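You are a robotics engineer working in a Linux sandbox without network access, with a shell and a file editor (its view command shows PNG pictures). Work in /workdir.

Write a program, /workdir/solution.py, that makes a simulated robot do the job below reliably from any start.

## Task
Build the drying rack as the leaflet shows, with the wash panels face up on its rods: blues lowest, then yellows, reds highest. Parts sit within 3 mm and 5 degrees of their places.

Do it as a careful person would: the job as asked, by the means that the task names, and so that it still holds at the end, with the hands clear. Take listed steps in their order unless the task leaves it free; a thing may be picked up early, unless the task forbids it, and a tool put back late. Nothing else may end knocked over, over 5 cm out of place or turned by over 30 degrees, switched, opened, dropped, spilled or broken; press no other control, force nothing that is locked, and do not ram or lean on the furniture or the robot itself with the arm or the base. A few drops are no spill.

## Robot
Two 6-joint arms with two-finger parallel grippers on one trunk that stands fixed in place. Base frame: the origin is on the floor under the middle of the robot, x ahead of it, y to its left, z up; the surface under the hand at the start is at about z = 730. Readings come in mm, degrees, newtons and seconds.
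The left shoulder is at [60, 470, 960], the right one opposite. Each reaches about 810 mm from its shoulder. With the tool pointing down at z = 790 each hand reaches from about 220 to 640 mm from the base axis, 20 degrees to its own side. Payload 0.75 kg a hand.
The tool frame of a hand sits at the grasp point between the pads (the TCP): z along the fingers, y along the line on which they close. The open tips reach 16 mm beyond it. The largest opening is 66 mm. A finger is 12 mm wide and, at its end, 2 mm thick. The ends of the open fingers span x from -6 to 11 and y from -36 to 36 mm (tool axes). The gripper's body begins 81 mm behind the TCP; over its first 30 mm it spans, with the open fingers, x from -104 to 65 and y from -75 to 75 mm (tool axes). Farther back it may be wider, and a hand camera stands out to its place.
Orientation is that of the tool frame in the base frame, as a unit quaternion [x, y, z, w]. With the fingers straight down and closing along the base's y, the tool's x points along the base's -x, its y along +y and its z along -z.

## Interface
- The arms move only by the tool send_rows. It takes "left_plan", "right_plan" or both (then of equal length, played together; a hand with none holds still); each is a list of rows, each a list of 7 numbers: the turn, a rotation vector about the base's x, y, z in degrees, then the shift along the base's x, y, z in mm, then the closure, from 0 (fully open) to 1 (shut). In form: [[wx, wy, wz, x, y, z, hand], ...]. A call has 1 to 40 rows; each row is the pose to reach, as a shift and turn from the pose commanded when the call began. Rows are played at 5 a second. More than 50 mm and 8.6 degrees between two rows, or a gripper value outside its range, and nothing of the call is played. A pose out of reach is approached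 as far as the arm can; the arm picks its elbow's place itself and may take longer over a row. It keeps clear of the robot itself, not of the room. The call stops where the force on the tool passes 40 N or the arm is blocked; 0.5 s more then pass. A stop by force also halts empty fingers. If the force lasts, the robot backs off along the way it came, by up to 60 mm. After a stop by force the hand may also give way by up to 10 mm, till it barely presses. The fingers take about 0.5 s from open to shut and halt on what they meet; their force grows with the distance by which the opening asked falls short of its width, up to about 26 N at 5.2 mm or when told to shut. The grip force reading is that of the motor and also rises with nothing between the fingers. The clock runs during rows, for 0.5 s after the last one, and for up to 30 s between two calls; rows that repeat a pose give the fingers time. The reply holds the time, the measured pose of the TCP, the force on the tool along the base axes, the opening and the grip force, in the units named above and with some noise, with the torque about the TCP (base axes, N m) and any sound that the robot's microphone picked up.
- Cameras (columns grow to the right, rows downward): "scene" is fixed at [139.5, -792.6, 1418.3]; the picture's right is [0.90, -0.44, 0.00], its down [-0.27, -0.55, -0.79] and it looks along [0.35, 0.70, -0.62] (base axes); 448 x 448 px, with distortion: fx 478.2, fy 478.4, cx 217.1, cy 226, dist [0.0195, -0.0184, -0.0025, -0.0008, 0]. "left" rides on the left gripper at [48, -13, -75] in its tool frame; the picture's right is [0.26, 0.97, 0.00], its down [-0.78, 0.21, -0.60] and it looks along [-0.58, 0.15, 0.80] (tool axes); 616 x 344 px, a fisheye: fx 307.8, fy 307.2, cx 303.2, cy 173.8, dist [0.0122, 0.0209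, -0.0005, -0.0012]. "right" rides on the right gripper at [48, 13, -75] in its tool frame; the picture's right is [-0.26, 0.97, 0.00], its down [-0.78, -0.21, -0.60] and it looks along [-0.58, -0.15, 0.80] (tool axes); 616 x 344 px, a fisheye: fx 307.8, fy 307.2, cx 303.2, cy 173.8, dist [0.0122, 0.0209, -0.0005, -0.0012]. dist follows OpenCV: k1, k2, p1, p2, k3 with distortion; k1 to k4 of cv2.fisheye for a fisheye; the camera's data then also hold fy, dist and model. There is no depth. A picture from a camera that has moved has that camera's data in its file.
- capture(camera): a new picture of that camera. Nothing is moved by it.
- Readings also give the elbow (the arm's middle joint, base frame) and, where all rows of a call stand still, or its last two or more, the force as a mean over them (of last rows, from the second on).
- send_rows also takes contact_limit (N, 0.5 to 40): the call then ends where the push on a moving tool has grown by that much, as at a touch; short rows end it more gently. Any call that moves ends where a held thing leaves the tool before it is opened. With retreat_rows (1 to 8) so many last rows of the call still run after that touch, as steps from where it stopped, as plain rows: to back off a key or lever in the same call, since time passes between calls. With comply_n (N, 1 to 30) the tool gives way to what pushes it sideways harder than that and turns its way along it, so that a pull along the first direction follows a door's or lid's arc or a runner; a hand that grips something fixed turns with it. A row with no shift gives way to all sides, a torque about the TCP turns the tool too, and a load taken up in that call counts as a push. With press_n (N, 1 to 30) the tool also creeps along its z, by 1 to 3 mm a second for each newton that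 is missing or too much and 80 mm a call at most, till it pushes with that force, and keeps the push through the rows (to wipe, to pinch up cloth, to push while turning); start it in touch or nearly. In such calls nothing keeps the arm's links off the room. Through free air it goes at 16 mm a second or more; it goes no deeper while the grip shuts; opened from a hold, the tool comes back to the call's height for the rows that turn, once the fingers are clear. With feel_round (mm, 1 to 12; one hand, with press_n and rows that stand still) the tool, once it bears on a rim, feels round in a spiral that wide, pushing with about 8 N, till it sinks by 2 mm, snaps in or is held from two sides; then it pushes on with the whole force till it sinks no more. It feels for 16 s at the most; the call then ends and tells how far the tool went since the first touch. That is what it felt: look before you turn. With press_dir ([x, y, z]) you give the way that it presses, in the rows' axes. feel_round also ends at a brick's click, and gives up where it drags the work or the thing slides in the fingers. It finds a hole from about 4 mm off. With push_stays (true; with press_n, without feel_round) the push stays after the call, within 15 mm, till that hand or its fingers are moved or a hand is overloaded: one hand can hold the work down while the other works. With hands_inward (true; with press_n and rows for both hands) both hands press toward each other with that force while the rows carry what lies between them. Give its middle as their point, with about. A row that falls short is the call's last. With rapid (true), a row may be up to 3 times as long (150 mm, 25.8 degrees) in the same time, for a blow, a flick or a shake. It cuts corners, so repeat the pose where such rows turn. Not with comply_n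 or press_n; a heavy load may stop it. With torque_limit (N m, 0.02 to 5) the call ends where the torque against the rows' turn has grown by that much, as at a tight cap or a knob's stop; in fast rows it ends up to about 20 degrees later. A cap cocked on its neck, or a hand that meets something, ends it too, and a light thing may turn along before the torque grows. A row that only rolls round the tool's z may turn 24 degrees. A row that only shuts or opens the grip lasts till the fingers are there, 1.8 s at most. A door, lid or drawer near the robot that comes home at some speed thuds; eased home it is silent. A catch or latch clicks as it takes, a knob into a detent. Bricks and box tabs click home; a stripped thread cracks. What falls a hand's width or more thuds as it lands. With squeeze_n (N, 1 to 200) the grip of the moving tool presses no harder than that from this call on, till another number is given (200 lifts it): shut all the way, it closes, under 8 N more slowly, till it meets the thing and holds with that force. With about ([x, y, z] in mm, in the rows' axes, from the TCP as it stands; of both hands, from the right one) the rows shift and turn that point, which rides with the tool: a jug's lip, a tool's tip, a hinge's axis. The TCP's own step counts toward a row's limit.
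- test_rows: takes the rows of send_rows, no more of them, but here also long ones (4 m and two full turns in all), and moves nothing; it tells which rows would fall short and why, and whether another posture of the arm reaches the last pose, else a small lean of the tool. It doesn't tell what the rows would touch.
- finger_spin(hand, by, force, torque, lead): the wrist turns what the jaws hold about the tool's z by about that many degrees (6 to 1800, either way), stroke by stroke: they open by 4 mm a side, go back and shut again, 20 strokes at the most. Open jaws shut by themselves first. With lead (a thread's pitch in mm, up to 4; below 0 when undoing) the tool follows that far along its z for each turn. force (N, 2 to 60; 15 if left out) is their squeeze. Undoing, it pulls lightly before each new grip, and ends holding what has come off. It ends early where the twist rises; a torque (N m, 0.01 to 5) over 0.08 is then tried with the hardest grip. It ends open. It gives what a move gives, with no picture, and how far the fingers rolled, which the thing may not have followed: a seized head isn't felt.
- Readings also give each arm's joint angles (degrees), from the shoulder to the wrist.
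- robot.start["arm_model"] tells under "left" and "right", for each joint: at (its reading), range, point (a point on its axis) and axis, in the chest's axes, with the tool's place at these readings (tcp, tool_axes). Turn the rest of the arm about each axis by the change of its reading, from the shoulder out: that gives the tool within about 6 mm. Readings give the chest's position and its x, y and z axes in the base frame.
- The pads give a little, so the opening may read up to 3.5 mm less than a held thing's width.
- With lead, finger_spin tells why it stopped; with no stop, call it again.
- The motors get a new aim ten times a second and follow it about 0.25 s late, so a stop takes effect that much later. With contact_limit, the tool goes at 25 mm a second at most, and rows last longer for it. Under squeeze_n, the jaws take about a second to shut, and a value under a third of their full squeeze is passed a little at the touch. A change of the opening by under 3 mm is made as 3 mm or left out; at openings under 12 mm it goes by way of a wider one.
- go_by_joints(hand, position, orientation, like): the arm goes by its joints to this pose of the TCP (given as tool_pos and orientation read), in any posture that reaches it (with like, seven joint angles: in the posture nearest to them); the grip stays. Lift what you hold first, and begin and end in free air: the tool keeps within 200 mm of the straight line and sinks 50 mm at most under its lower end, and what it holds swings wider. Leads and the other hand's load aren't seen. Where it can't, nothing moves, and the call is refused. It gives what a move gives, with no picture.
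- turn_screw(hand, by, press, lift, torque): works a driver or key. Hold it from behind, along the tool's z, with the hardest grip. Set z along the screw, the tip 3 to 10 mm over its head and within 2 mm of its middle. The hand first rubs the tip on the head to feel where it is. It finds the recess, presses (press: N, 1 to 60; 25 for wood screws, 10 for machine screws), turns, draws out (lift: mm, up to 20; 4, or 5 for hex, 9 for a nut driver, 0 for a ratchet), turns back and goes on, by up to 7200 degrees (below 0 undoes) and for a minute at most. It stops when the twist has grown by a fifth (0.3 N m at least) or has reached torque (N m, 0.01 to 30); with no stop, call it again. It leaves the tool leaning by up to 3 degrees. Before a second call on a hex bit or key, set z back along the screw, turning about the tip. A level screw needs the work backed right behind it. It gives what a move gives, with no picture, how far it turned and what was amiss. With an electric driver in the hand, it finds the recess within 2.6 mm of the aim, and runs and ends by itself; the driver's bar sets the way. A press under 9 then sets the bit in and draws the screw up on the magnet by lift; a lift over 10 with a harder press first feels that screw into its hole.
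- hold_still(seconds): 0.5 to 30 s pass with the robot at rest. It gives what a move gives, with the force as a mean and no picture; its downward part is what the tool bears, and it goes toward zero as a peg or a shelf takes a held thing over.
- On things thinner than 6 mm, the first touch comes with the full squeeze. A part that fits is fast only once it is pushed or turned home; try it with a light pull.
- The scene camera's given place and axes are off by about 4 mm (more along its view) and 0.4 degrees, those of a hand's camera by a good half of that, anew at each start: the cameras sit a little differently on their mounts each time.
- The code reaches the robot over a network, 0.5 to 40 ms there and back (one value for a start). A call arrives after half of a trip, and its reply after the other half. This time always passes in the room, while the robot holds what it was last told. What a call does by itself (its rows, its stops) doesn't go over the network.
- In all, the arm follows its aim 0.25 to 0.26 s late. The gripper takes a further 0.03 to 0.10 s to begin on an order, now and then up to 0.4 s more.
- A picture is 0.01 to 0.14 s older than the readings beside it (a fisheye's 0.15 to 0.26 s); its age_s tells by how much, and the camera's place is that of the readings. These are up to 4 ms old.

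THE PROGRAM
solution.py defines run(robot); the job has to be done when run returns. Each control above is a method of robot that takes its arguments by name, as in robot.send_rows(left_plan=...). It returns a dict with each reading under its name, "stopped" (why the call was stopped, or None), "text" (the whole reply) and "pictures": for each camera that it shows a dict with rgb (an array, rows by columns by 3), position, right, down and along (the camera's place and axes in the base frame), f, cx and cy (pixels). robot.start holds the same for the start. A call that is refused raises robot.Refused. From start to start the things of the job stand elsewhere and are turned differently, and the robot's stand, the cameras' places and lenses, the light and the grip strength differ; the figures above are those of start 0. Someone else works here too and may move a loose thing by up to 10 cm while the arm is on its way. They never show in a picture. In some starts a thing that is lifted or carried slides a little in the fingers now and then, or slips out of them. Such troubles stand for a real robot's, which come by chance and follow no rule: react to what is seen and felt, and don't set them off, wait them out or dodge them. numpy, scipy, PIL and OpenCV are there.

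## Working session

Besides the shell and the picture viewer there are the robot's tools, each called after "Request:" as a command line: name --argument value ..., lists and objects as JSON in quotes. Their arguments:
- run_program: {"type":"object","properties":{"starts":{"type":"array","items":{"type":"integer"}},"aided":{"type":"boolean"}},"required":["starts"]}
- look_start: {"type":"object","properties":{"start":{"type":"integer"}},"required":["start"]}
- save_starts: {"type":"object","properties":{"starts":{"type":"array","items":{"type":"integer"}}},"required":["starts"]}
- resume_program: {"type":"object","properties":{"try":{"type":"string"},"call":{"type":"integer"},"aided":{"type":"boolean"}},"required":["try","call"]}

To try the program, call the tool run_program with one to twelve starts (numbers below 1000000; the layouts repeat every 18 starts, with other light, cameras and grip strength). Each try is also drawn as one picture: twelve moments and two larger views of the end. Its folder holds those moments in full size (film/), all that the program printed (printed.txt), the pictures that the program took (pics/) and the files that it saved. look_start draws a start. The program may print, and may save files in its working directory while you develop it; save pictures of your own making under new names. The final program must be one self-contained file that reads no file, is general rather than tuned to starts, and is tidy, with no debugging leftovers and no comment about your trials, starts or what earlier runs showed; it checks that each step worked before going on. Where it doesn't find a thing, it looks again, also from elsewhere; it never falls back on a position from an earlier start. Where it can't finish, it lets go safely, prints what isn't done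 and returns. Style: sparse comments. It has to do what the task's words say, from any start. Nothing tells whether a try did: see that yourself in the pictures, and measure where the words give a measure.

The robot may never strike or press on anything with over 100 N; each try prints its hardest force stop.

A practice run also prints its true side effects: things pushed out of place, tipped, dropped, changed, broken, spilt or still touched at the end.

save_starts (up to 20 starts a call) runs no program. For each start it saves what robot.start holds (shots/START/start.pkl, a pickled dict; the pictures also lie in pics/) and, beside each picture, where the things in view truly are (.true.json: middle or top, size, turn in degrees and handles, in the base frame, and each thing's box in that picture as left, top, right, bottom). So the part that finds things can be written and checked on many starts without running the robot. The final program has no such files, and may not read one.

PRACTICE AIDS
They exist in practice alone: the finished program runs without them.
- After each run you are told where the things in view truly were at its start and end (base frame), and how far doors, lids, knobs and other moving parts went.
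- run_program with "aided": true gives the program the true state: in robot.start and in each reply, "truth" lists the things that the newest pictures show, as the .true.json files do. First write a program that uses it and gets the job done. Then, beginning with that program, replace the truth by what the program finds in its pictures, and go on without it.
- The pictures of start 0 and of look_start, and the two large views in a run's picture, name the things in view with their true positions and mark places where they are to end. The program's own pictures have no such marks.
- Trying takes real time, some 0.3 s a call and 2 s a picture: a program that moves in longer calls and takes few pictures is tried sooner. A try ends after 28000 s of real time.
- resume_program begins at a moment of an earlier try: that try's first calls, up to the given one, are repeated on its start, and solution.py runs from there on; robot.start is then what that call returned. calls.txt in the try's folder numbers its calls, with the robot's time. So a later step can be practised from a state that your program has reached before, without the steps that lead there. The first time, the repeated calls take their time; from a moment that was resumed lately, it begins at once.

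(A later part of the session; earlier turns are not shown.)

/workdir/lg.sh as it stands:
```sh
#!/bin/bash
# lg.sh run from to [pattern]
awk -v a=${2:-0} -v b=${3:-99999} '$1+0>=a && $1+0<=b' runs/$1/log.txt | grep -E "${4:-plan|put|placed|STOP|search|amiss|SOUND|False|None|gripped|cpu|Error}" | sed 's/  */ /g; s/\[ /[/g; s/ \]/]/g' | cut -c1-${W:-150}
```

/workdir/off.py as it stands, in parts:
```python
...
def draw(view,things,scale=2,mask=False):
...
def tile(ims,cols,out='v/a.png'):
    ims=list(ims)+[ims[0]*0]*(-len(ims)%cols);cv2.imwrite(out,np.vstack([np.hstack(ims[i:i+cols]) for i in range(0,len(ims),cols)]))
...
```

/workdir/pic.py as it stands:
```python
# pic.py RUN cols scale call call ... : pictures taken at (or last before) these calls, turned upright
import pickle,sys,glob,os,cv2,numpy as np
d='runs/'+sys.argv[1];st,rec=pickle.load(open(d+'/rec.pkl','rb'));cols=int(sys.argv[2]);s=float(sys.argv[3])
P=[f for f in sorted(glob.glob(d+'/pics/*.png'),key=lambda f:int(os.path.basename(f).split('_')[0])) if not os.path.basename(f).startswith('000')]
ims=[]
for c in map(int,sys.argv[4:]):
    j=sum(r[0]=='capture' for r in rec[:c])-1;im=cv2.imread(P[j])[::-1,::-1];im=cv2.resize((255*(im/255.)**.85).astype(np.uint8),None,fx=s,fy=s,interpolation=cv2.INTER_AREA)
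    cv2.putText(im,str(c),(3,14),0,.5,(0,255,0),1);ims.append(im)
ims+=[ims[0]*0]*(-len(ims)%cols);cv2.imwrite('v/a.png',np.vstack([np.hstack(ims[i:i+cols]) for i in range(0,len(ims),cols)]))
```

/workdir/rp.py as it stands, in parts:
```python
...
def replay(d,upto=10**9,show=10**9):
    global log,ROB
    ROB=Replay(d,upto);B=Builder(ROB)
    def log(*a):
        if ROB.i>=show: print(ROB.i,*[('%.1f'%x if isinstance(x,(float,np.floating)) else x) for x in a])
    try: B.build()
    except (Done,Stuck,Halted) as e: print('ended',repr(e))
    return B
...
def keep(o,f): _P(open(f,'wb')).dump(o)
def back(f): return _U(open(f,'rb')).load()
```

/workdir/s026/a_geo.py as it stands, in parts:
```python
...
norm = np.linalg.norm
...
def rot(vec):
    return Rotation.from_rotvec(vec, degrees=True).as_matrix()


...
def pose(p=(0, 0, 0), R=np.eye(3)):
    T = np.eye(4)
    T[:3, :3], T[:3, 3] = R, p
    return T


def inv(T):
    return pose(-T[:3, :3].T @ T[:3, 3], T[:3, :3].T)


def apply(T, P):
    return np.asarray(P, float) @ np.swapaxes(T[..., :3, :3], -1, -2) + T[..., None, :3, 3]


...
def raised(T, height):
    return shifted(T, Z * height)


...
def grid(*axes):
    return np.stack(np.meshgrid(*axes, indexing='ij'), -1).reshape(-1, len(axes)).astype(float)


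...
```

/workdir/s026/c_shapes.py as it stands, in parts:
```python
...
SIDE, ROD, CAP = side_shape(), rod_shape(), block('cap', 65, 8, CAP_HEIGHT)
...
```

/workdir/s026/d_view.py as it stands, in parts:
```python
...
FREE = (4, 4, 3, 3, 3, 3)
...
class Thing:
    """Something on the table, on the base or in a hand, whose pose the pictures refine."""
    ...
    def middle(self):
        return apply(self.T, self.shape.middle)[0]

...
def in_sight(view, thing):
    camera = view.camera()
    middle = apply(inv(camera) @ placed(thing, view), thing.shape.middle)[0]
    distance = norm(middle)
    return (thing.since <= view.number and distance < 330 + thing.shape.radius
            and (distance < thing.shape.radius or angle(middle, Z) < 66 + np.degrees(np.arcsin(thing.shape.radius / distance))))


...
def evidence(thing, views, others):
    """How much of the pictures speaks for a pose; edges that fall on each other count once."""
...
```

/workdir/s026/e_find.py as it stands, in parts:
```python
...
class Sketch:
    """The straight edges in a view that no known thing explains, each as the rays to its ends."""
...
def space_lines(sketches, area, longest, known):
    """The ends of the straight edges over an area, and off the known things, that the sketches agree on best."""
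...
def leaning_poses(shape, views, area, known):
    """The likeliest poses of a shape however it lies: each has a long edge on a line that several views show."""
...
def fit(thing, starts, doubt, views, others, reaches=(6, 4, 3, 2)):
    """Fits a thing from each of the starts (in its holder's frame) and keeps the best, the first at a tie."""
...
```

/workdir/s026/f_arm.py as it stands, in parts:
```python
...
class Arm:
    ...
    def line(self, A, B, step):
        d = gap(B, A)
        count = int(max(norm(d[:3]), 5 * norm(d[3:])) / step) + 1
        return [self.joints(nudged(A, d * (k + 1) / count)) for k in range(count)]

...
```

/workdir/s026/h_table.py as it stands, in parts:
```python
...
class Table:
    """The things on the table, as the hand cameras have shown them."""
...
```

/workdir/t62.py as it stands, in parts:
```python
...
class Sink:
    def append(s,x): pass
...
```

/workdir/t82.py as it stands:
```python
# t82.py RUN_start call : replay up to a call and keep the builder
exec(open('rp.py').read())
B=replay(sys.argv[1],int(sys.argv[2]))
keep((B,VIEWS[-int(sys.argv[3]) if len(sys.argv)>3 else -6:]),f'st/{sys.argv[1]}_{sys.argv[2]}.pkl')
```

```bash
cd /workdir && W=150 ./lg.sh 026_start89 0 80 'found side|calibrate' | head -24; W=150 ./lg.sh 026_start89 505 600 'found|search' | head -30
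```

```text
50 calibrate [91.7 87.8]
50 found side [96.8 88.7] 112.3 [523.2 266.9 760.] [-0. -0. 1.] False sure
50 found side [96.3 88.2] 109.5 [522.8 314.9 760.] [-0. -0. 1.] False sure
50 found side [94.7 86.9] 108.9 [522.5 362.9 760.] [0. -0. 1.] False sure
50 found side [88.3 85.7] 103.6 [524.1 170.8 759.9] [-0. -0. 1.] False sure
50 found side [70. 41.8] 65.5 [565.5 267.2 760.] [-0. -0. 1.] False 
50 found side [72. 32.2] 61.3 [565.5 315.5 760.] [-0. -0. 1.] False 
50 found side [62.6 36.9] 60.4 [480.6 266.4 760.] [0. -0. 1.] False 
50 found side [77.8 84.6] 93.2 [618. 298.2 748.] [-0. -0. 1.] False sure
50 found side [55.3 60.9] 58.1 [686.7 185. 788.7] [-0.1 -1. 0.1] True 
50 found side [52. 61.8] 56.9 [686.4 185.1 789.2] [-0.1 -1. 0.1] True 
50 found side [51.3 60.3] 55.8 [684.5 185.3 790.3] [-0.1 -1. 0.1] True 
50 found side [46.9 36.3] 51.7 [507.8 458.2 748.] [-0. -0. 1.] False 
50 found side [38.1 36.1] 47.1 [504.5 459.9 760.] [0. 0. 1.] False 
50 found side [49.7 15.2] 41.5 [255.9 109.4 750.] [-1. -0. -0.] False 
55 found side [38.8 43.5] 51.2 [506. 460. 760.] [-0. 0. 1.] False 
55 found side [13.7 5.8] 18.2 [246.7 84.6 760.] [0. 0. 1.] False 
55 found side [38.8 43.5] 51.2 [506. 460. 760.] [-0. 0. 1.] False 
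55 found side [37.5 38.4] 48.8 [506.4 461.6 748.] [0. -0. 1.] False 
55 found side [47.5 16.5] 41.3 [256.1 231.2 750.] [-1. -0. 0.] False 
55 found side [47.8 11.8] 39.5 [256.6 203.8 750.] [-1. -0. 0.] False 
55 found side [45.1 14.1] 39.3 [256.4 175.3 750.] [-1. -0. 0.] False 
59 found side [37.8 45.] 51.5 [506. 460. 760.] [0. 0. 1.] False 
59 found side [13.6 7.2] 18.8 [246.9 113.1 760.] [0. 0. 1.] False 
512 search side [505. 5.3 750.8]
519 found side [61.9 62.1] 62.0 [631. 27.6 852.7] [1. 0.2 -0.1] True 
519 found side [65.9 42.1] 54.0 [648.3 -27.4 837.4] [1. 0.3 -0.1] True 
519 found side [57.3 48.5] 52.9 [634.9 22. 834.4] [1. 0.2 -0.1] True 
519 found side [55.8 39.8] 47.8 [629. 44.5 847.9] [1. 0.2 0.] True 
519 found side [53.2 37.3] 45.3 [619.6 59.9 849.8] [-1. -0.2 0.1] True 
519 found side [49.1 37.7] 43.4 [583.9 -100.7 844.7] [-0.9 0. 0.3] True 
533 found side [30.1 19.2] 32.1 [426.3 35.2 760.] [-0. -0. 1.] False 
533 found side [42.7 20.4] 31.6 [645.4 47. 748.9] [-0.5 -0.1 0.9] True 
533 found side [31.4 16.4] 31.3 [426.4 10.9 760.] [-0. 0. 1.] False 
533 found side [36.2 11.1] 31.1 [617.4 121.5 750.] [-1. -0. -0.] False 
546 found side [62.2 30.] 46.1 [678.1 37. 747.1] [1. 0.1 0.2] True 
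546 found side [63.5 28.6] 46.1 [679. 45.5 744.3] [1. 0.1 0.2] True 
546 found side [60.3 26.5] 43.4 [669.6 127.4 747.8] [1. 0.1 0.2] True 
546 found side [51.1 11.5] 37.2 [621.3 169.5 750.] [-1. -0. -0.] False 
596 found side [39.6 46.7] 53.3 [507.4 460.2 748.] [-0. -0. 1.] False 
596 found side [35.6 45.5] 50.6 [506.1 460. 760.] [-0. 0. 1.] False 
596 found side [59.5 15.5] 46.0 [255.9 347.3 738.] [-1. -0. -0.] False 
596 found side [59.7 14.4] 45.6 [256.1 334.8 738.] [-1. -0. 0.] False 
596 found side [52.3 19.4] 44.2 [255.6 353.1 738.] [1. 0. -0.] False 
596 found side [50.2 11.1] 38.5 [259.2 -252.8 750.] [-1. -0. 0.] False 
```

```bash
cd /workdir && awk '$1>=404 && $1<=446' runs/026_start82/log.txt | cut -c1-150 | sed -E 's/ +/ /g'; python pic.py 026_start82 3 0.9 $(grep capture runs/026_start82/calls.txt | awk '$1>=410 && $1<=440 {printf "%s ", $1}')
```

```text
404 settle [ 0. -0.8 -0.2 -0.1 -0.1 -0.2]
405 settle [-0.2 1.5 -3.7 0.1 0.1 0.1]
406 settle [-0.4 -1.2 0.5 -0.1 -0. 0. ]
407 settle [-0.9 1.2 -7.4 0.6 0.7 -0.1]
408 settle [ 0.1 2. -6.9 0.5 0.4 -0. ]
409 settle [-0.7 -1.4 4.1 0.1 -0.1 -0.1]
410 settle [-0.1 -1.8 2.8 -0.3 -0. 0.1]
411 settle [-0.7 2.1 -6.6 0.4 0.4 -0.1]
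412 settle [-0.3 -1.5 3.9 -0.2 -0.1 0.1]
412 to True 0.2 [455.9 192.3 831.6]
414 look 98 left [ 0.3 -0. -0.7 -0. 0.1 -0.1] [-0.9 1.7 0.5] m92/33 b71/41 p59/47 p85/50 p17/86 p44/115 s86/84 s70/22 s33/76 r93/48 r133/40
414 in hand [84.6 41.5] [37. 51.] [ 5.2 0.1 -12.8 1. -13.2 0.1]
414 to True 0.3 [454.2 194.1 831.6]
416 settle [ 1.6 1.3 0.6 -0. -0.2 0.3]
417 settle [ 1.1 -0.4 -1.6 0.4 0.1 0.1]
418 settle [-1.6 -0.2 -0.7 -0.2 0.2 0.1]
419 settle [-0.4 -0.3 -0.7 -0.1 0.1 -0.1]
419 put [ 0.4 0.3 15.2 0.1 -0.1 0.1]
421 look 99 left [-0.1 -0.1 -0.7 0. 0. 0. ] [-0.3 0.1 0.5] m84/21 p44/25 p93/30 p1/56 p16/71 s62/29 s48/65 s42/141 s47/53 r95/33
421 caged [-2.9 1. 10.7 0.9 0.1 0.7] [88.5 82. ] [50. 48.]
423 gripped 14.9 [ -3.8 -0.5 -10.1 1.9 -13.1 0.4]
424 to True 0.3 [453.1 194.1 831.6]
426 look 100 left [ 0.2 -0.1 -0.1 -0. 0. -0.1] [-0.4 -0.6 -0. ] m89/35 b41/41 p48/50 p29/76 p30/105 s72/81 s79/31 s42/87 s93/29 r83/48 r133/50
426 in hand [80. 87.5] [43. 54.] [0. 0.7 0.7 0.6 0.1 0.5]
426 to True 0.3 [452.7 193.6 831.6]
428 settle [ 1.4 2.7 0.4 -0.1 -0.2 0.3]
429 settle [-0.6 -1.2 -0.1 0.2 0.3 0. ]
430 settle [ 1.1 -0.4 1.2 -0.2 -0.3 -0.3]
431 settle [-0.3 0.3 0.2 -0.3 -0.3 -0.1]
431 put [ 1.6 -0.1 14.3 0.3 0.3 0.1]
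433 look 101 left [-0.2 -0.1 -0.2 -0. 0. 0. ] [ 1.3 -0.6 -0.7] m84/22 p20/32 p3/30 p1/56 p20/70 s66/29 s68/60 s30/135 s93/56 r80/31
433 caged [ 2.1 0.2 0.2 0.5 0.2 -0.2] [64.6 85.3] [80. 66.]
438 look 102 left [ 0. 0.1 0.2 -0.1 0. 0. ] [ 0. -0. -0.2] m91/42 b86/47 p56/21 p26/72 p17/136 p56/40 s88/31 s68/172 s77/37 c94/34 c92/96 r6
438 seen side True [98. 96.2] [96. 76.] [ 2.2 -0.2 0.1 -0.2 -0.1 -0.2] [ 0. 90.2 89.6]
438 seen rod None [68.9 44.9] [13. 11.] [-0.1 -0. -0. -0. 0. 0. ] [-27.6 -1. 83.5]
438 seen panel True [91.2 96.9] [111. 30.] [-1.5 5.3 0.5 -0.1 -0.2 0.5] [-1.8 40.4 89. ]
438 seen panel True [61.3 90.9] [29. 20.] [ 0.3 4.9 -0.1 -0.1 0. 0.3] [ 0.4 -31.4 88.4]
440 look 103 left [ 0.3 -0.1 0.1 -0.1 -0. 0.1] [-0.3 1. -0. ] m80/45 p43/69 p57/158 p72/73 s40/40 s71/128 c96/74 r121/70
440 base amiss
442 look 104 left [ 0.1 -0.2 -0.5 -0. -0. 0.1] [ 0.4 -1. 0.3] m87/22 p47/44 p73/21 p75/134 p71/129 s68/85 s81/78 s71/78 s72/35 c93/24 c94/108 r
444 look 105 left [ 0.5 -0.2 -0.1 -0.1 0. 0. ] [ 0.6 -0.2 -0.2] m93/42 b65/66 p35/47 p69/46 p89/73 p89/194 p82/107 s84/22 s85/26 s94/132 s89/26 c
446 look 106 left [ 0.2 -0.1 0.1 -0.1 -0. 0.1] [-0.4 -0.2 -0.1] m98/48 b94/31 p37/74 p92/179 p78/149 s83/77 s96/51 s88/103 s96/55 c96/53 r81/57 r
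446 seen panel True [96.3 85.1] [134. 45.] [-0.2 0.2 0.2 -0.1 0. 0.1] [-2. 40.6 89.1]
446 seen panel True [81.7 96.3] [124. 25.] [-0.5 0.5 0.1 -0.1 -0. 0. ] [ -0. -30.8 88.5]
446 placed [ 0. 0.2 0.1 -0.2 -0. 0.6]
446 plan None 4.6 False left from [455.2 193. 849.6] grasp [ 3. 0. 34.5 0. 0. 0. ] 38
```

```bash
cd /workdir && export OMP_NUM_THREADS=1
(for s in 82 76 85 74; do SRC=s026 python t82.py 026_start$s 9999 16; done > /tmp/rep.log 2>&1 &) ; grep capture runs/026_start89/calls.txt | awk '$1<=60 {printf "%s ", $1}'; python pic.py 026_start89 3 0.9 20 22 24 53 55 57
```

```text
3 5 7 9 11 13 15 17 19 21 23 25 28 30 32 34 36 38 40 42 44 46 48 50 53 55 57 59 
```

```bash
cd /workdir && cat s/e_find.py
```

```text
# ---------------------------------------------------------------- finding things

AREA = np.array([(150.0, -660.0), (860.0, 740.0)])
UPRIGHT, LYING = np.eye(3), rot(X * 90)
# How a top looks from above: weight of its edges, then brightness + j saturation inside and around it.
LOOKS = {BASE: (0.2, 1 - 2j, -1 - 2j), MAT: (1, -1j, 1j), PANEL: (1, 0.5 + 0.25j, -0.4),
         SIDE: (1, 0.3 + 0.3j, -0.3), CAP: (1, -0.3 + 0.6j, 0), ROD: (1, 0.6 - 0.6j, -0.6)}


def line_map(image):
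    """Thin lines as complex numbers of their doubled direction, about equally strong whatever their contrast."""
    doubled = -((cv2.Sobel(image, cv2.CV_32F, 1, 0) - 1j * cv2.Sobel(image, cv2.CV_32F, 0, 1)) ** 2).sum(2)
    strength = np.sqrt(np.abs(doubled)) / (30 + image.max(2))
    ridge = np.maximum(strength - cv2.GaussianBlur(strength, (0, 0), 1.5), 0)
    lines = doubled / (np.abs(doubled) + 1e-6) * ridge ** 2 / (ridge ** 2 + 0.15 ** 2)
    return cv2.GaussianBlur(lines.real, (0, 0), 0.8) + 1j * cv2.GaussianBlur(lines.imag, (0, 0), 0.8)


def overlay(views, plane, xs, ys, known):
    """Lines and colours of all views, laid over each other on a plane, without the known things."""
    total = np.zeros((3, len(xs), len(ys)), np.complex64)
    for view in views:
        camera = view.camera()
        *foot, drop = apply(inv(plane), camera[:3, 3])[0]
        i, j = (slice(*np.searchsorted(axis, at + max(1.6 * drop, 300) * np.array([-1, 1]))) for axis, at in zip((xs, ys), foot))
        points = apply(plane, np.stack(np.broadcast_arrays(xs[i, None], ys[j], 0), -1))
        if min(points.shape) < 3 or drop < 30:
            continue
        seen = apply(inv(camera), points)
        uv = view.project(seen)
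        shown = view.shows(uv)
        shown[shown] = ~hidden(view, camera[:3, 3], points[shown] * 1.05 - camera[:3, 3] * 0.05, known)
        weight = cv2.erode(shown.astype(np.float32), None) * drop ** 2 * 4e4 / (seen * seen).sum(-1) ** 2
        patch = view.sample(uv)
        bright = patch.max(2) + 1
        colour = bright / 255 - 0.5 + 1j * (0.7 - patch.min(2) / bright)
        total[:, i, j] += weight * np.stack([line_map(patch), colour, np.ones_like(colour)])
    return total[:2] / (total[2].real + 0.08)


def pattern(shape, R, top, cell):
    """Points and weights of the top of a shape that rests turned by R."""
    point, tangent, out = (a @ R.T for a in shape.outline(R.T @ (Z * 1e5 + [1, 1, 0])))
    keep = (np.abs(point[:, 2] - top) < 1) & (np.abs(tangent[:, 2]) < 0.1)
    point, tangent, out = point[keep, :2], tangent[keep] @ [1, 1j, 0], unit(out[keep, :2])
    rim = out.any(1)
    edge, inner, outer = LOOKS[shape]
    inset = {BASE: 20, PANEL: 8}.get(shape, 2 * cell)
    bands = np.vstack([point[rim] - inset * out[rim], point[rim] + inset * out[rim]])
    return ((point @ [1, 1j], -edge * tangent ** 2 / len(point)),
            (bands @ [1, 1j], np.repeat([inner, outer], rim.sum()) / rim.sum()))


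def proposals(shape, R, floor, views, count, area=AREA, cell=5.0, known=()):
    """The likeliest level poses of a shape turned by R and resting at that height, best first, with their scores."""
    heights = shape.body.reshape(-1, 3) @ R[2] if shape is not ROD else np.array([-ROD_RADIUS, 0])
    maps = overlay(views, pose(Z * (floor + np.ptp(heights))), *(np.arange(*ends, cell) for ends in area.T), known)
    size = [fft.next_fast_len(n + 30) for n in maps.shape[1:]]
    spectra, patterns = fft.fft2(maps, size), pattern(shape, R, heights.max(), cell)
    best, best_yaw = np.full(size, -9, np.float32), np.zeros(size, np.float32)
    whole = 180 if R is UPRIGHT and shape is not PANEL else 360
    for yaw in np.arange(-90, whole - 90, min(3, 100 * cell / shape.radius)):
        turn, kernels = np.exp(1j * np.radians(yaw)), np.zeros_like(spectra)
        for kernel, (points, weights), factor in zip(kernels, patterns, (turn ** 2, 1)):
            cells = np.round(points * turn / cell)
            np.add.at(kernel, (cells.real.astype(int) % size[0], cells.imag.astype(int) % size[1]), weights * factor)
        score = fft.ifft2((spectra * fft.fft2(kernels).conj()).sum(0)).real
        best_yaw[score > best] = yaw
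        best = np.maximum(best, score)
    peaks = np.argwhere(best == cv2.dilate(best, np.ones((9, 9))))
    peaks = peaks[np.argsort(-best[tuple(peaks.T)])[:count]]
    return [(best[i, j], pose((*area[0] + [i * cell, j * cell], floor - heights.min()), rot(Z * best_yaw[i, j]) @ R))
            for i, j in peaks]


class Sketch:
    """The straight edges in a view that no known thing explains, each as the rays to its ends."""

    def __init__(self, view, known):
        self.view, self.camera = view, view.camera()
        image = np.sqrt(view.image).astype(np.uint8)
        found = [cv2.createLineSegmentDetector(scale=1, quant=1).detect(image[..., k].copy())[0] for k in (0, 2)]
        ends = np.vstack([lines.reshape(-1, 2, 2) for lines in found if lines is not None])
        lengths = norm(ends[:, 1] - ends[:, 0], axis=1)
        ends = ends[[k for k in np.argsort(lengths) if lengths[k] > 8]]
        points = np.linspace(ends[:, 0], ends[:, 1], 7, axis=1)[:, 1:-1]
        fresh = view.shows(points)
        for edges in (Edges(view, thing, known) for thing in known if in_sight(view, thing)):
            normal, apart = unit(edges.normal), points[:, :, None] - edges.uv
            parallel = np.abs(unit(ends[:, 1] - ends[:, 0]) @ normal.T) < 0.15
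            close = (np.abs((apart * normal).sum(3)) < 2 + 5 * edges.slop) & (norm(apart, axis=3) < 2 * edges.thing.shape.step)
            fresh &= ~(close & parallel[:, None]).any(2)
        ends = ends[fresh.mean(1) > 0.5]
        self.rays = view.rays(ends) @ self.camera[:3, :3].T
        self.normals = unit(np.cross(self.rays[:, 0], self.rays[:, 1]))
        self.map = np.zeros(image.shape, np.float32)
        for (a, b), normal in zip(np.round(ends).astype(int).tolist(), self.normals):
            cv2.line(self.map, a, b, normal.tolist(), 3)

    def score(self, points, tangents, weights=1):
        """How much the picture speaks for edges through these points."""
        rays = points - self.camera[:3, 3]
        uv, across = self.view.project(rays @ self.camera[:3, :3]), np.cross(unit(rays), tangents)
        length = norm(across, axis=-1)
        hit = np.abs((self.map[self.view.pixel(uv)] * across).sum(-1)) > 0.99 * length
        return ((hit - 0.2) * length * weights * self.view.shows(uv)).sum(-1)

    def meet(self, other):
        """Where the ends of each edge here lie on the plane of each edge of the other sketch."""
        eye = self.camera[:3, 3]
        depth = other.normals @ (other.camera[:3, 3] - eye) / (self.rays @ other.normals.T + 1e-9)
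        return eye + self.rays[:, None] * np.clip(depth, 0, 2000).transpose(0, 2, 1)[..., None]


def space_lines(sketches, area, longest, known):
    """The ends of the straight edges over an area, and off the known things, that the sketches agree on best."""
    found = [np.zeros((0, 2, 3))]
    for a, b in itertools.combinations(sketches, 2):
        if norm((a.camera - b.camera)[:3, 3]) < 320:
            ends = np.concatenate([a.meet(b), b.meet(a).swapaxes(0, 1)], 2)
            good = ((ends > np.r_[area[0], TABLE_Z - 3]) & (ends < np.r_[area[1], MAT_Z + 190])).all((2, 3))
            ends, way = ends[good], np.cross(a.normals[:, None], b.normals)[good]
            at = (ends * unit(way)[:, None]).sum(2)
            shared = np.ptp(at[:, :2], axis=1) + np.ptp(at[:, 2:], axis=1) - np.ptp(at, axis=1)
            good = (norm(way, axis=1) > 0.15) & (shared > 12) & (np.ptp(at, axis=1) < longest + 8)
            found.append(np.take_along_axis(ends[good], at[good].argsort(1)[:, [0, 3], None], 1))
    ends = np.vstack(found)
    ends = ends[ends[..., 2].max(1) > TABLE_Z + 5]
    for thing in known:
        ends = ends[~inside(apply(inv(thing.T), ends.reshape(-1, 3)), thing.shape.body, 1.5).reshape(-1, 2).all(1)]
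    points, way = np.linspace(ends[:, 0], ends[:, 1], 12, axis=1), ends[:, 1:] - ends[:, :1]
    scores = sum(sketch.score(points, unit(way)) for sketch in sketches) * norm(way[:, 0], axis=1) ** 0.5
    best = []
    for line in ends[np.argsort(-scores)[:800]]:
        if len(best) < 40 and all(norm(np.cross(line - p, unit(q - p)), axis=1).max() > 2.5 for p, q in best):
            best.append(line)
    return best


def leaning_poses(shape, views, area, known):
    """The likeliest poses of a shape however it lies: each has a long edge on a line that several views show."""
    def best(poses, wire, count):
        points, tangents, total = apply(poses, wire[:, 0]), wire[:, 1] @ poses[:, :3, :3].swapaxes(1, 2), np.zeros(len(poses))
        for sketch in sketches:
            if norm(sketch.camera[:3, 3] - poses[0, :3, 3]) < 350:
                to_eye = (sketch.camera[:3, 3] - poses[:, None, :3, 3]) @ poses[:, :3, :3] - wire[:, 0]
                total += sketch.score(points, tangents, (to_eye[:, :, None] * wire[:, 2:]).sum(3).max(2) > 0)
        return total.max(), poses[np.argsort(-total)[:count]]

    sketches, found = [Sketch(view, known) for view in views], []
    long = shape.wire[np.abs(shape.wire[:, 1, 0]) > 0.9]
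    turns = np.array([pose(R=rot(X * roll)) @ pose((0, -y, -z))
                      for roll in range(0, 360, 4) for y, z in np.unique(long[:, 0, 1:], axis=0)])
    for p, q in space_lines(sketches, area, 2 * shape.high[0], known):
        way, half = unit(q - p), norm(q - p) / 2
        side = unit(np.cross(Z + 1e-3, way))
        frame = pose((p + q) / 2, np.stack([way, side, np.cross(way, side)], 1))
        rolled = best(frame @ turns, long[np.abs(long[:, 0, 0]) < half + 10][::3], 4)[1]
        slides = np.array([pose(X * x) for x in span(half - shape.high[0] - 4, shape.high[0] - half + 4, 2)])
        found.append(best((rolled[:, None] @ slides).reshape(-1, 4, 4), shape.wire[::2], 1))
    return [poses[0] for _, poses in sorted(found, key=lambda entry: -entry[0])[:10]]


def fit(thing, starts, doubt, views, others, reaches=(6, 4, 3, 2)):
    """Fits a thing from each of the starts (in its holder's frame) and keeps the best, the first at a tie."""
    results = []
    for start in starts:
        thing.local, thing.offset, thing.doubt = start, np.zeros(6), doubt
        adjust([thing], views, [thing], others, reaches)
        score = evidence(thing, views, others) if len(starts) > 1 else 0
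        results.append((score + (0.1 * abs(score) + 2) * (not results), thing.local))
    thing.local, thing.offset = max(results, key=lambda result: result[0])[1], np.zeros(6)
    return support(thing, views, others)[0]


def on_pegs(T):
    """Starts for a side or a cap that has missed the pegs under it, with both ends or with one."""
    return ([shifted(T, Z * PEG_HEIGHT + T[:3, 0] * miss) for miss in (0, -3.5, 3.5)]
            + [raised(T, PEG_HEIGHT - 4) @ pose(R=rot(Y * pitch)) for pitch in (-4.5, 4.5)])


def rod_offset(T, views, others):
    """How far a rod lies along its axis from T, by where its gleam ends; None if no view shows an end squarely."""
    shifts, total, weights = span(-12, 12, 0.25), 0, 0
    for view, end in itertools.product(views, (-1, 1)):
        camera = view.camera()
        eye = apply(inv(T), camera[:3, 3])[0] - end * ROD.high[0] * X
        spokes = rot(X * span(-70, 70, 10)[:, None]) @ unit(eye * [0, 1, 1])
        points = apply(T, end * (ROD.high[0] + shifts)[:, None, None] * X + 4.8 * spokes)
        uv = view.project(apply(inv(camera), points))
        shown = view.shows(uv) & ~hidden(view, camera[:3, 3], points.reshape(-1, 3), others).reshape(len(shifts), -1)
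        stripes = shown[np.abs(shifts + 1) < 5].all(0)
        if stripes.sum() > 10 and 78 < angle(eye, end * X) < 125 and norm(eye) < 290:
            strip = view.sample(uv)[:, stripes]
            strip -= strip.mean(1, keepdims=True)
            gleam = strip[np.abs(shifts + 5) < 1].mean(0)
            likeness = (strip * gleam).mean((1, 2)) / ((gleam ** 2).mean() + 15 ** 2)
            fading = np.clip(np.pad(likeness[:-6] - likeness[6:], 3), 0, 0.6) * (shifts > -5)
            total, weights = total + fading[::end], weights + likeness[np.abs(shifts + 5) < 1].mean()
    return shifts[gaussian_filter1d(total, 4).argmax()] if weights > 0.6 else None


def fit_roll(cap, views, others):
    """Finds which way up a cap is: its edges tell the broad faces from the narrow ones, dark spots show its holes."""
    def darkness(turn):
        T, found = cap.T @ turn, []
        for view, x in itertools.product(views, (-PEG_X, PEG_X)):
            camera, points = view.camera(), apply(T, np.outer([x, x - 8, x + 8], X))
            uv = view.project(apply(inv(camera), points))
            if (angle(camera[:3, 3] - points[0], -T[:3, 2]) < 69 and view.shows(uv).all()
                    and not hidden(view, camera[:3, 3], points, others).any()):
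                hole, *face = view.sample(uv[None])[0].sum(1) + 1
                found.append(np.clip(0.75 - hole / min(face), -0.25, 0.4))
        return np.mean(found or 0)

    fit(cap, [cap.local, cap.local @ about(CAP.middle, X * 90)], (2, 2, 1, 0.5, 0.5, 1.5), views, others)
    cap.local = cap.local @ max(np.eye(4), about(CAP.middle, X * 180), key=darkness)


def paint_hue(panel, views, others):
    """The hue of a panel's wash, from its least bleached pictures."""
    points, colours = apply(panel.T, grid(span(-45, 35, 10), span(-15, 15, 10), [PANEL_HEIGHT])), []
    for view in views:
        if in_sight(view, panel):
            camera = view.camera()
            uv = view.project(apply(inv(camera), points))
            colours += list(view.sample(uv[None])[0][view.shows(uv) & ~hidden(view, camera[:3, 3], points, others)])
    colours = np.array(sorted(colours, key=sum) or [np.zeros(3)])
    return cv2.cvtColor(colours[:len(colours) // 2 + 1].mean(0, dtype=np.float32)[None, None], cv2.COLOR_RGB2HSV)[0, 0, 0]
```

```bash
cd /workdir && python pic.py 026_start89 3 0.9 21 23 25 53 55 57 && echo ok
```

```text
ok
```

View /workdir/v/a.png

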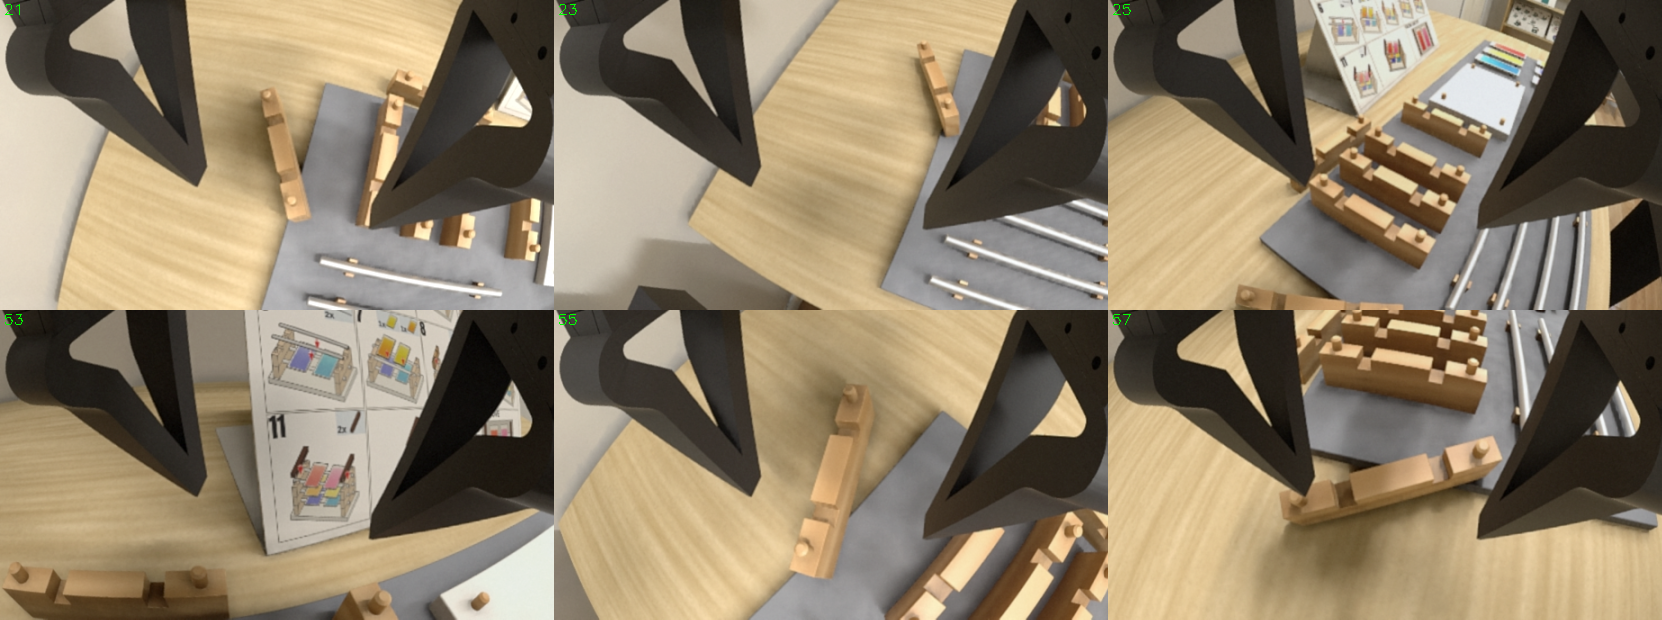

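```bash
cd /workdir && export OMP_NUM_THREADS=1 && cat > t84.py <<'EOF'
exec(open('rp.py').read())
SE=[]
_f=Table.find
def f(self,shape,views,area,thorough):
    if shape is SIDE and thorough: SE.append((list(views),area,list(self.things),list(self.fixtures)))
    return _f(self,shape,views,area,thorough)
Table.find=f
B=replay('026_start89',59)
keep((B,SE),'st/lean89.pkl')
EOF
python t84.py; cat > t85.py <<'EOF'
exec(open('rp.py').read())
B,SE=back('st/lean89.pkl');tb=B.table
views,area,things,fx=SE[-1]
tb.things=things
T0=pose((506,460,742),rot(Z*30))
best=None
for p,r,dz in grid((-8,-4,4,8),(0,),(-3,-6)):
    t=Thing(SIDE,T0);t.since=1
    sh=fit(t,[raised(T0,dz)@pose(R=rot(Y*p)@rot(X*r))],FREE,views,things,(9,7,5,4,3,2,2))
    e=evidence(t,views,things)
    print(p,r,dz,(100*sh).round(),e,t.middle.round(1),t.T[:3,2].round(2))
    if best is None or e>best[0]: best=e,t
t=best[1]
sk=[Sketch(v,things+fx) for v in views]
L=space_lines(sk,area,130,things+fx)
for k,l in enumerate(L):
    loc=apply(inv(t.T),l)
    if norm(loc[:,1:],axis=1).max()<60: print(k,loc.round(1).tolist())
print([l.mean(0).round().tolist() for l in L])
for T in leaning_poses(SIDE,views,area,things+fx): print(apply(T,SIDE.middle).round(),T[:3,2].round(2))
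ims=[]
for s in sk:
    if in_sight(s.view,t):
        im=draw(s.view,[t],1,True).copy(); im[np.abs(s.map).sum(2)>0]//=2; ims.append(im)
tile(ims,3)
EOF
python t85.py
```

```text
ended Done()
-8.0 0.0 -3.0 [35. 30.] 16.0 [505.3 458.8 754.7] [-0.1 -0.   1. ]
-8.0 0.0 -6.0 [33. 34.] 2.0 [505.8 459.3 752.3] [-0.1 -0.1  1. ]
-4.0 0.0 -3.0 [57. 68.] 330.5 [505.4 457.8 755.6] [0.  0.1 1. ]
-4.0 0.0 -6.0 [42. 46.] 128.5 [505.8 458.5 753.9] [0.  0.1 1. ]
4.0 0.0 -3.0 [56. 70.] 347.5 [505.5 457.5 755.6] [0.  0.1 1. ]
4.0 0.0 -6.0 [57. 71.] 347.5 [505.4 457.6 755.5] [0.  0.1 1. ]
8.0 0.0 -3.0 [60. 44.] 214.0 [506.3 458.8 754.7] [0.1 0.1 1. ]
8.0 0.0 -6.0 [58. 48.] 205.5 [506.3 458.7 754.4] [0.1 0.1 1. ]
[[677.0, -167.0, 735.0], [676.0, -166.0, 735.0], [678.0, -167.0, 734.0], [675.0, -168.0, 737.0], [677.0, -162.0, 735.0], [683.0, -165.0, 735.0], [668.0, -166.0, 747.0], [648.0, 120.0, 735.0], [665.0, -165.0, 749.0], [649.0, 141.0, 733.0], [661.0, 17.0, 732.0], [655.0, -44.0, 747.0], [650.0, 134.0, 732.0], [665.0, -164.0, 749.0], [664.0, -163.0, 749.0], [668.0, -92.0, 746.0], [647.0, 154.0, 735.0], [664.0, -163.0, 750.0], [667.0, -28.0, 737.0], [660.0, 24.0, 733.0], [655.0, 19.0, 737.0], [657.0, -28.0, 744.0], [661.0, -29.0, 736.0], [666.0, -86.0, 748.0], [516.0, -247.0, 747.0], [513.0, -246.0, 748.0], [663.0, -85.0, 751.0], [512.0, -246.0, 748.0], [625.0, -285.0, 742.0], [514.0, -248.0, 745.0], [512.0, -246.0, 750.0], [623.0, -293.0, 742.0], [661.0, -84.0, 752.0], [625.0, -286.0, 742.0], [514.0, -248.0, 747.0], [646.0, 131.0, 735.0], [514.0, -245.0, 749.0], [662.0, -85.0, 752.0], [663.0, -115.0, 752.0], [517.0, -249.0, 745.0]]
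[[ 521. -263.  759.]] [-0.  -1.   0.1]
[[ 633. -307.  759.]] [ 0.9 -0.   0.5]
[[ 671. -165.  731.]] [ 0.7 -0.1 -0.7]
[[ 631. -316.  725.]] [ 0.7 -0.  -0.7]
[[ 672. -171.  731.]] [ 0.7 -0.  -0.7]
[[ 686. -156.  738.]] [ 0.6 -0.  -0.8]
[[ 632. -309.  723.]] [ 0.7  0.  -0.7]
[[668. 133. 737.]] [-0.8 -0.  -0.6]
[[670. 131. 736.]] [-0.8 -0.  -0.6]
[[666. 133. 741.]] [-0.8 -0.  -0.6]
```

View /workdir/v/a.png

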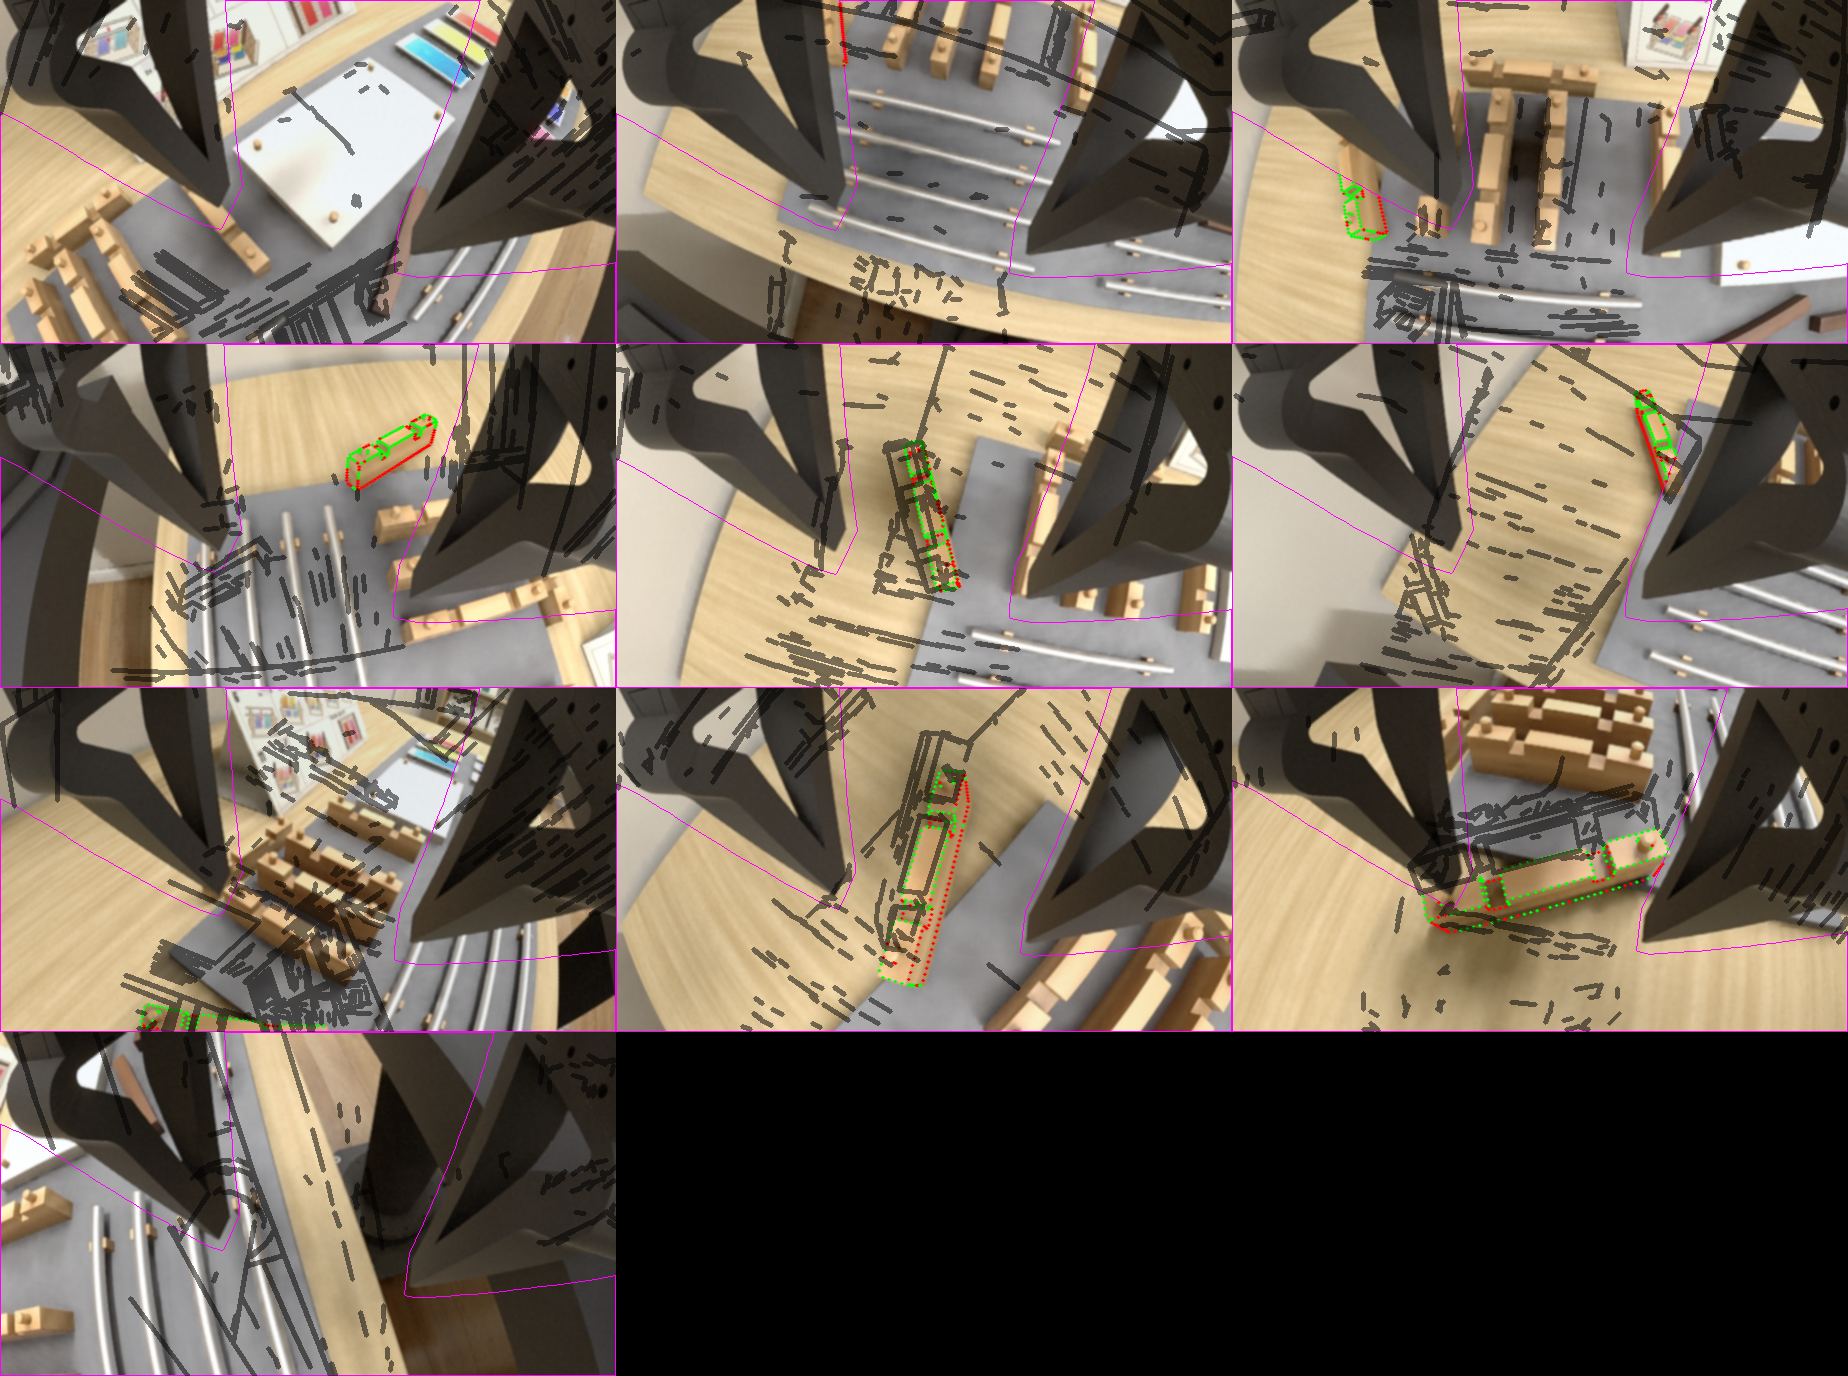

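```bash
cd /workdir && export OMP_NUM_THREADS=1 && cat off.py | head -50; cat > t86.py <<'EOF'
exec(open('rp.py').read())
B,SE=back('st/lean89.pkl');tb=B.table
views,area,things,fx=SE[-1]
v=views[-3]
image = np.sqrt(v.image).astype(np.uint8)
print(v.image.shape,v.image.dtype,image.max(),image.flags['C_CONTIGUOUS'])
L=cv2.createLineSegmentDetector(scale=1, quant=1).detect(image[..., 0].copy())[0].reshape(-1,2,2)
im=image[...,::-1].copy()
for a,b in np.round(L).astype(int).tolist(): cv2.line(im,a,b,(0,255,0),1)
s=Sketch(v,things+fx)
im2=image[...,::-1].copy();im2[np.abs(s.map).sum(2)>0]//=2
tile([im,im2],2)
EOF
python t86.py
```

```text
# offline harness
import pickle,glob,time,sys,os,collections
import numpy as np
np.set_printoptions(precision=1,suppress=True,linewidth=220)
QUIET=False;SEARCHES=[];REC=[];VIEWS=[]
def log(*a):
    if not QUIET: print(*[('%.1f'%x if isinstance(x,(float,np.floating)) else x) for x in a])
for f in sorted(glob.glob(os.environ.get('SRC','s')+'/[a-y]_*.py')): exec(compile(open(f).read(),f,'exec'))
RUNS=[0,19,38,61,80,100,120,140,161]
class Rob: pass
def load(r,run='010'):
    st,LOG=pickle.load(open(f'runs/{run}_start{r}/log.pkl','rb'));rob=Rob();rob.start=st;arms={h:Arm(rob,h,s) for h,s in(('left',1),('right',-1))};views=[];truth={}
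    for k,(h,pic,o,tr,cmd) in enumerate(LOG):
        arms[h].note(o);views.append(View(arms[h],pic,k+1))
        for t in tr: truth[(t['name'],tuple(np.round(np.array(t['centre'])/3)))]=t
    return list(arms.values()),views,list(truth.values())
def draw(view,things,scale=2,mask=False):
    im=cv2.resize((255*(view.image[:,:,::-1]/65280.)**.8).astype(np.uint8),None,fx=scale,fy=scale,interpolation=cv2.INTER_CUBIC)
    if mask:
        cs,_=cv2.findContours(view.clear,cv2.RETR_LIST,cv2.CHAIN_APPROX_NONE);cv2.drawContours(im,[((c+.5)*scale).astype(np.int32) for c in cs],-1,(255,0,255),1)
    for t in things:
        if not in_sight(view,t): continue
        e=Edges(view,t,things)
        if not len(e): continue
        d=e.match(2)
        for u,ok in zip((e.uv+.5)*scale-.5,np.abs(d)<1+e.slop): cv2.circle(im,(int(round(u[0]*16)),int(round(u[1]*16))),16,(0,255,0) if ok else (0,0,255),-1,cv2.LINE_AA,4)
    return im[::-1,::-1]
def tile(ims,cols,out='v/a.png'):
    ims=list(ims)+[ims[0]*0]*(-len(ims)%cols);cv2.imwrite(out,np.vstack([np.hstack(ims[i:i+cols]) for i in range(0,len(ims),cols)]))
SH={s.name:s for s in(BODY,MAT,BASE,SIDE,ROD,PANEL,CAP,LEAFLET,STANDS[ROD][0],STANDS[PANEL][0])}
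def restore(r):
    arms,views,truth=load(r);E,TH=pickle.load(open(f'v/full{r}.pkl','rb'));tb=Table(arms)
    for a,e in zip(arms,E): a.error=e
    for n,T,c in TH:
        t=Thing(SH[n],T);t.colour=c;(tb.things if len(t.shape.samples) else tb.fixtures).append(t)
    tb.mat,tb.base=tb.things[:2];tb.stands=[(ROD if t.shape.name=='cradles' else PANEL,t.T) for t in tb.fixtures if t.shape.name in ("cradles","bars")]
    return tb,views,truth
(344, 616, 3) uint16 255 True
```

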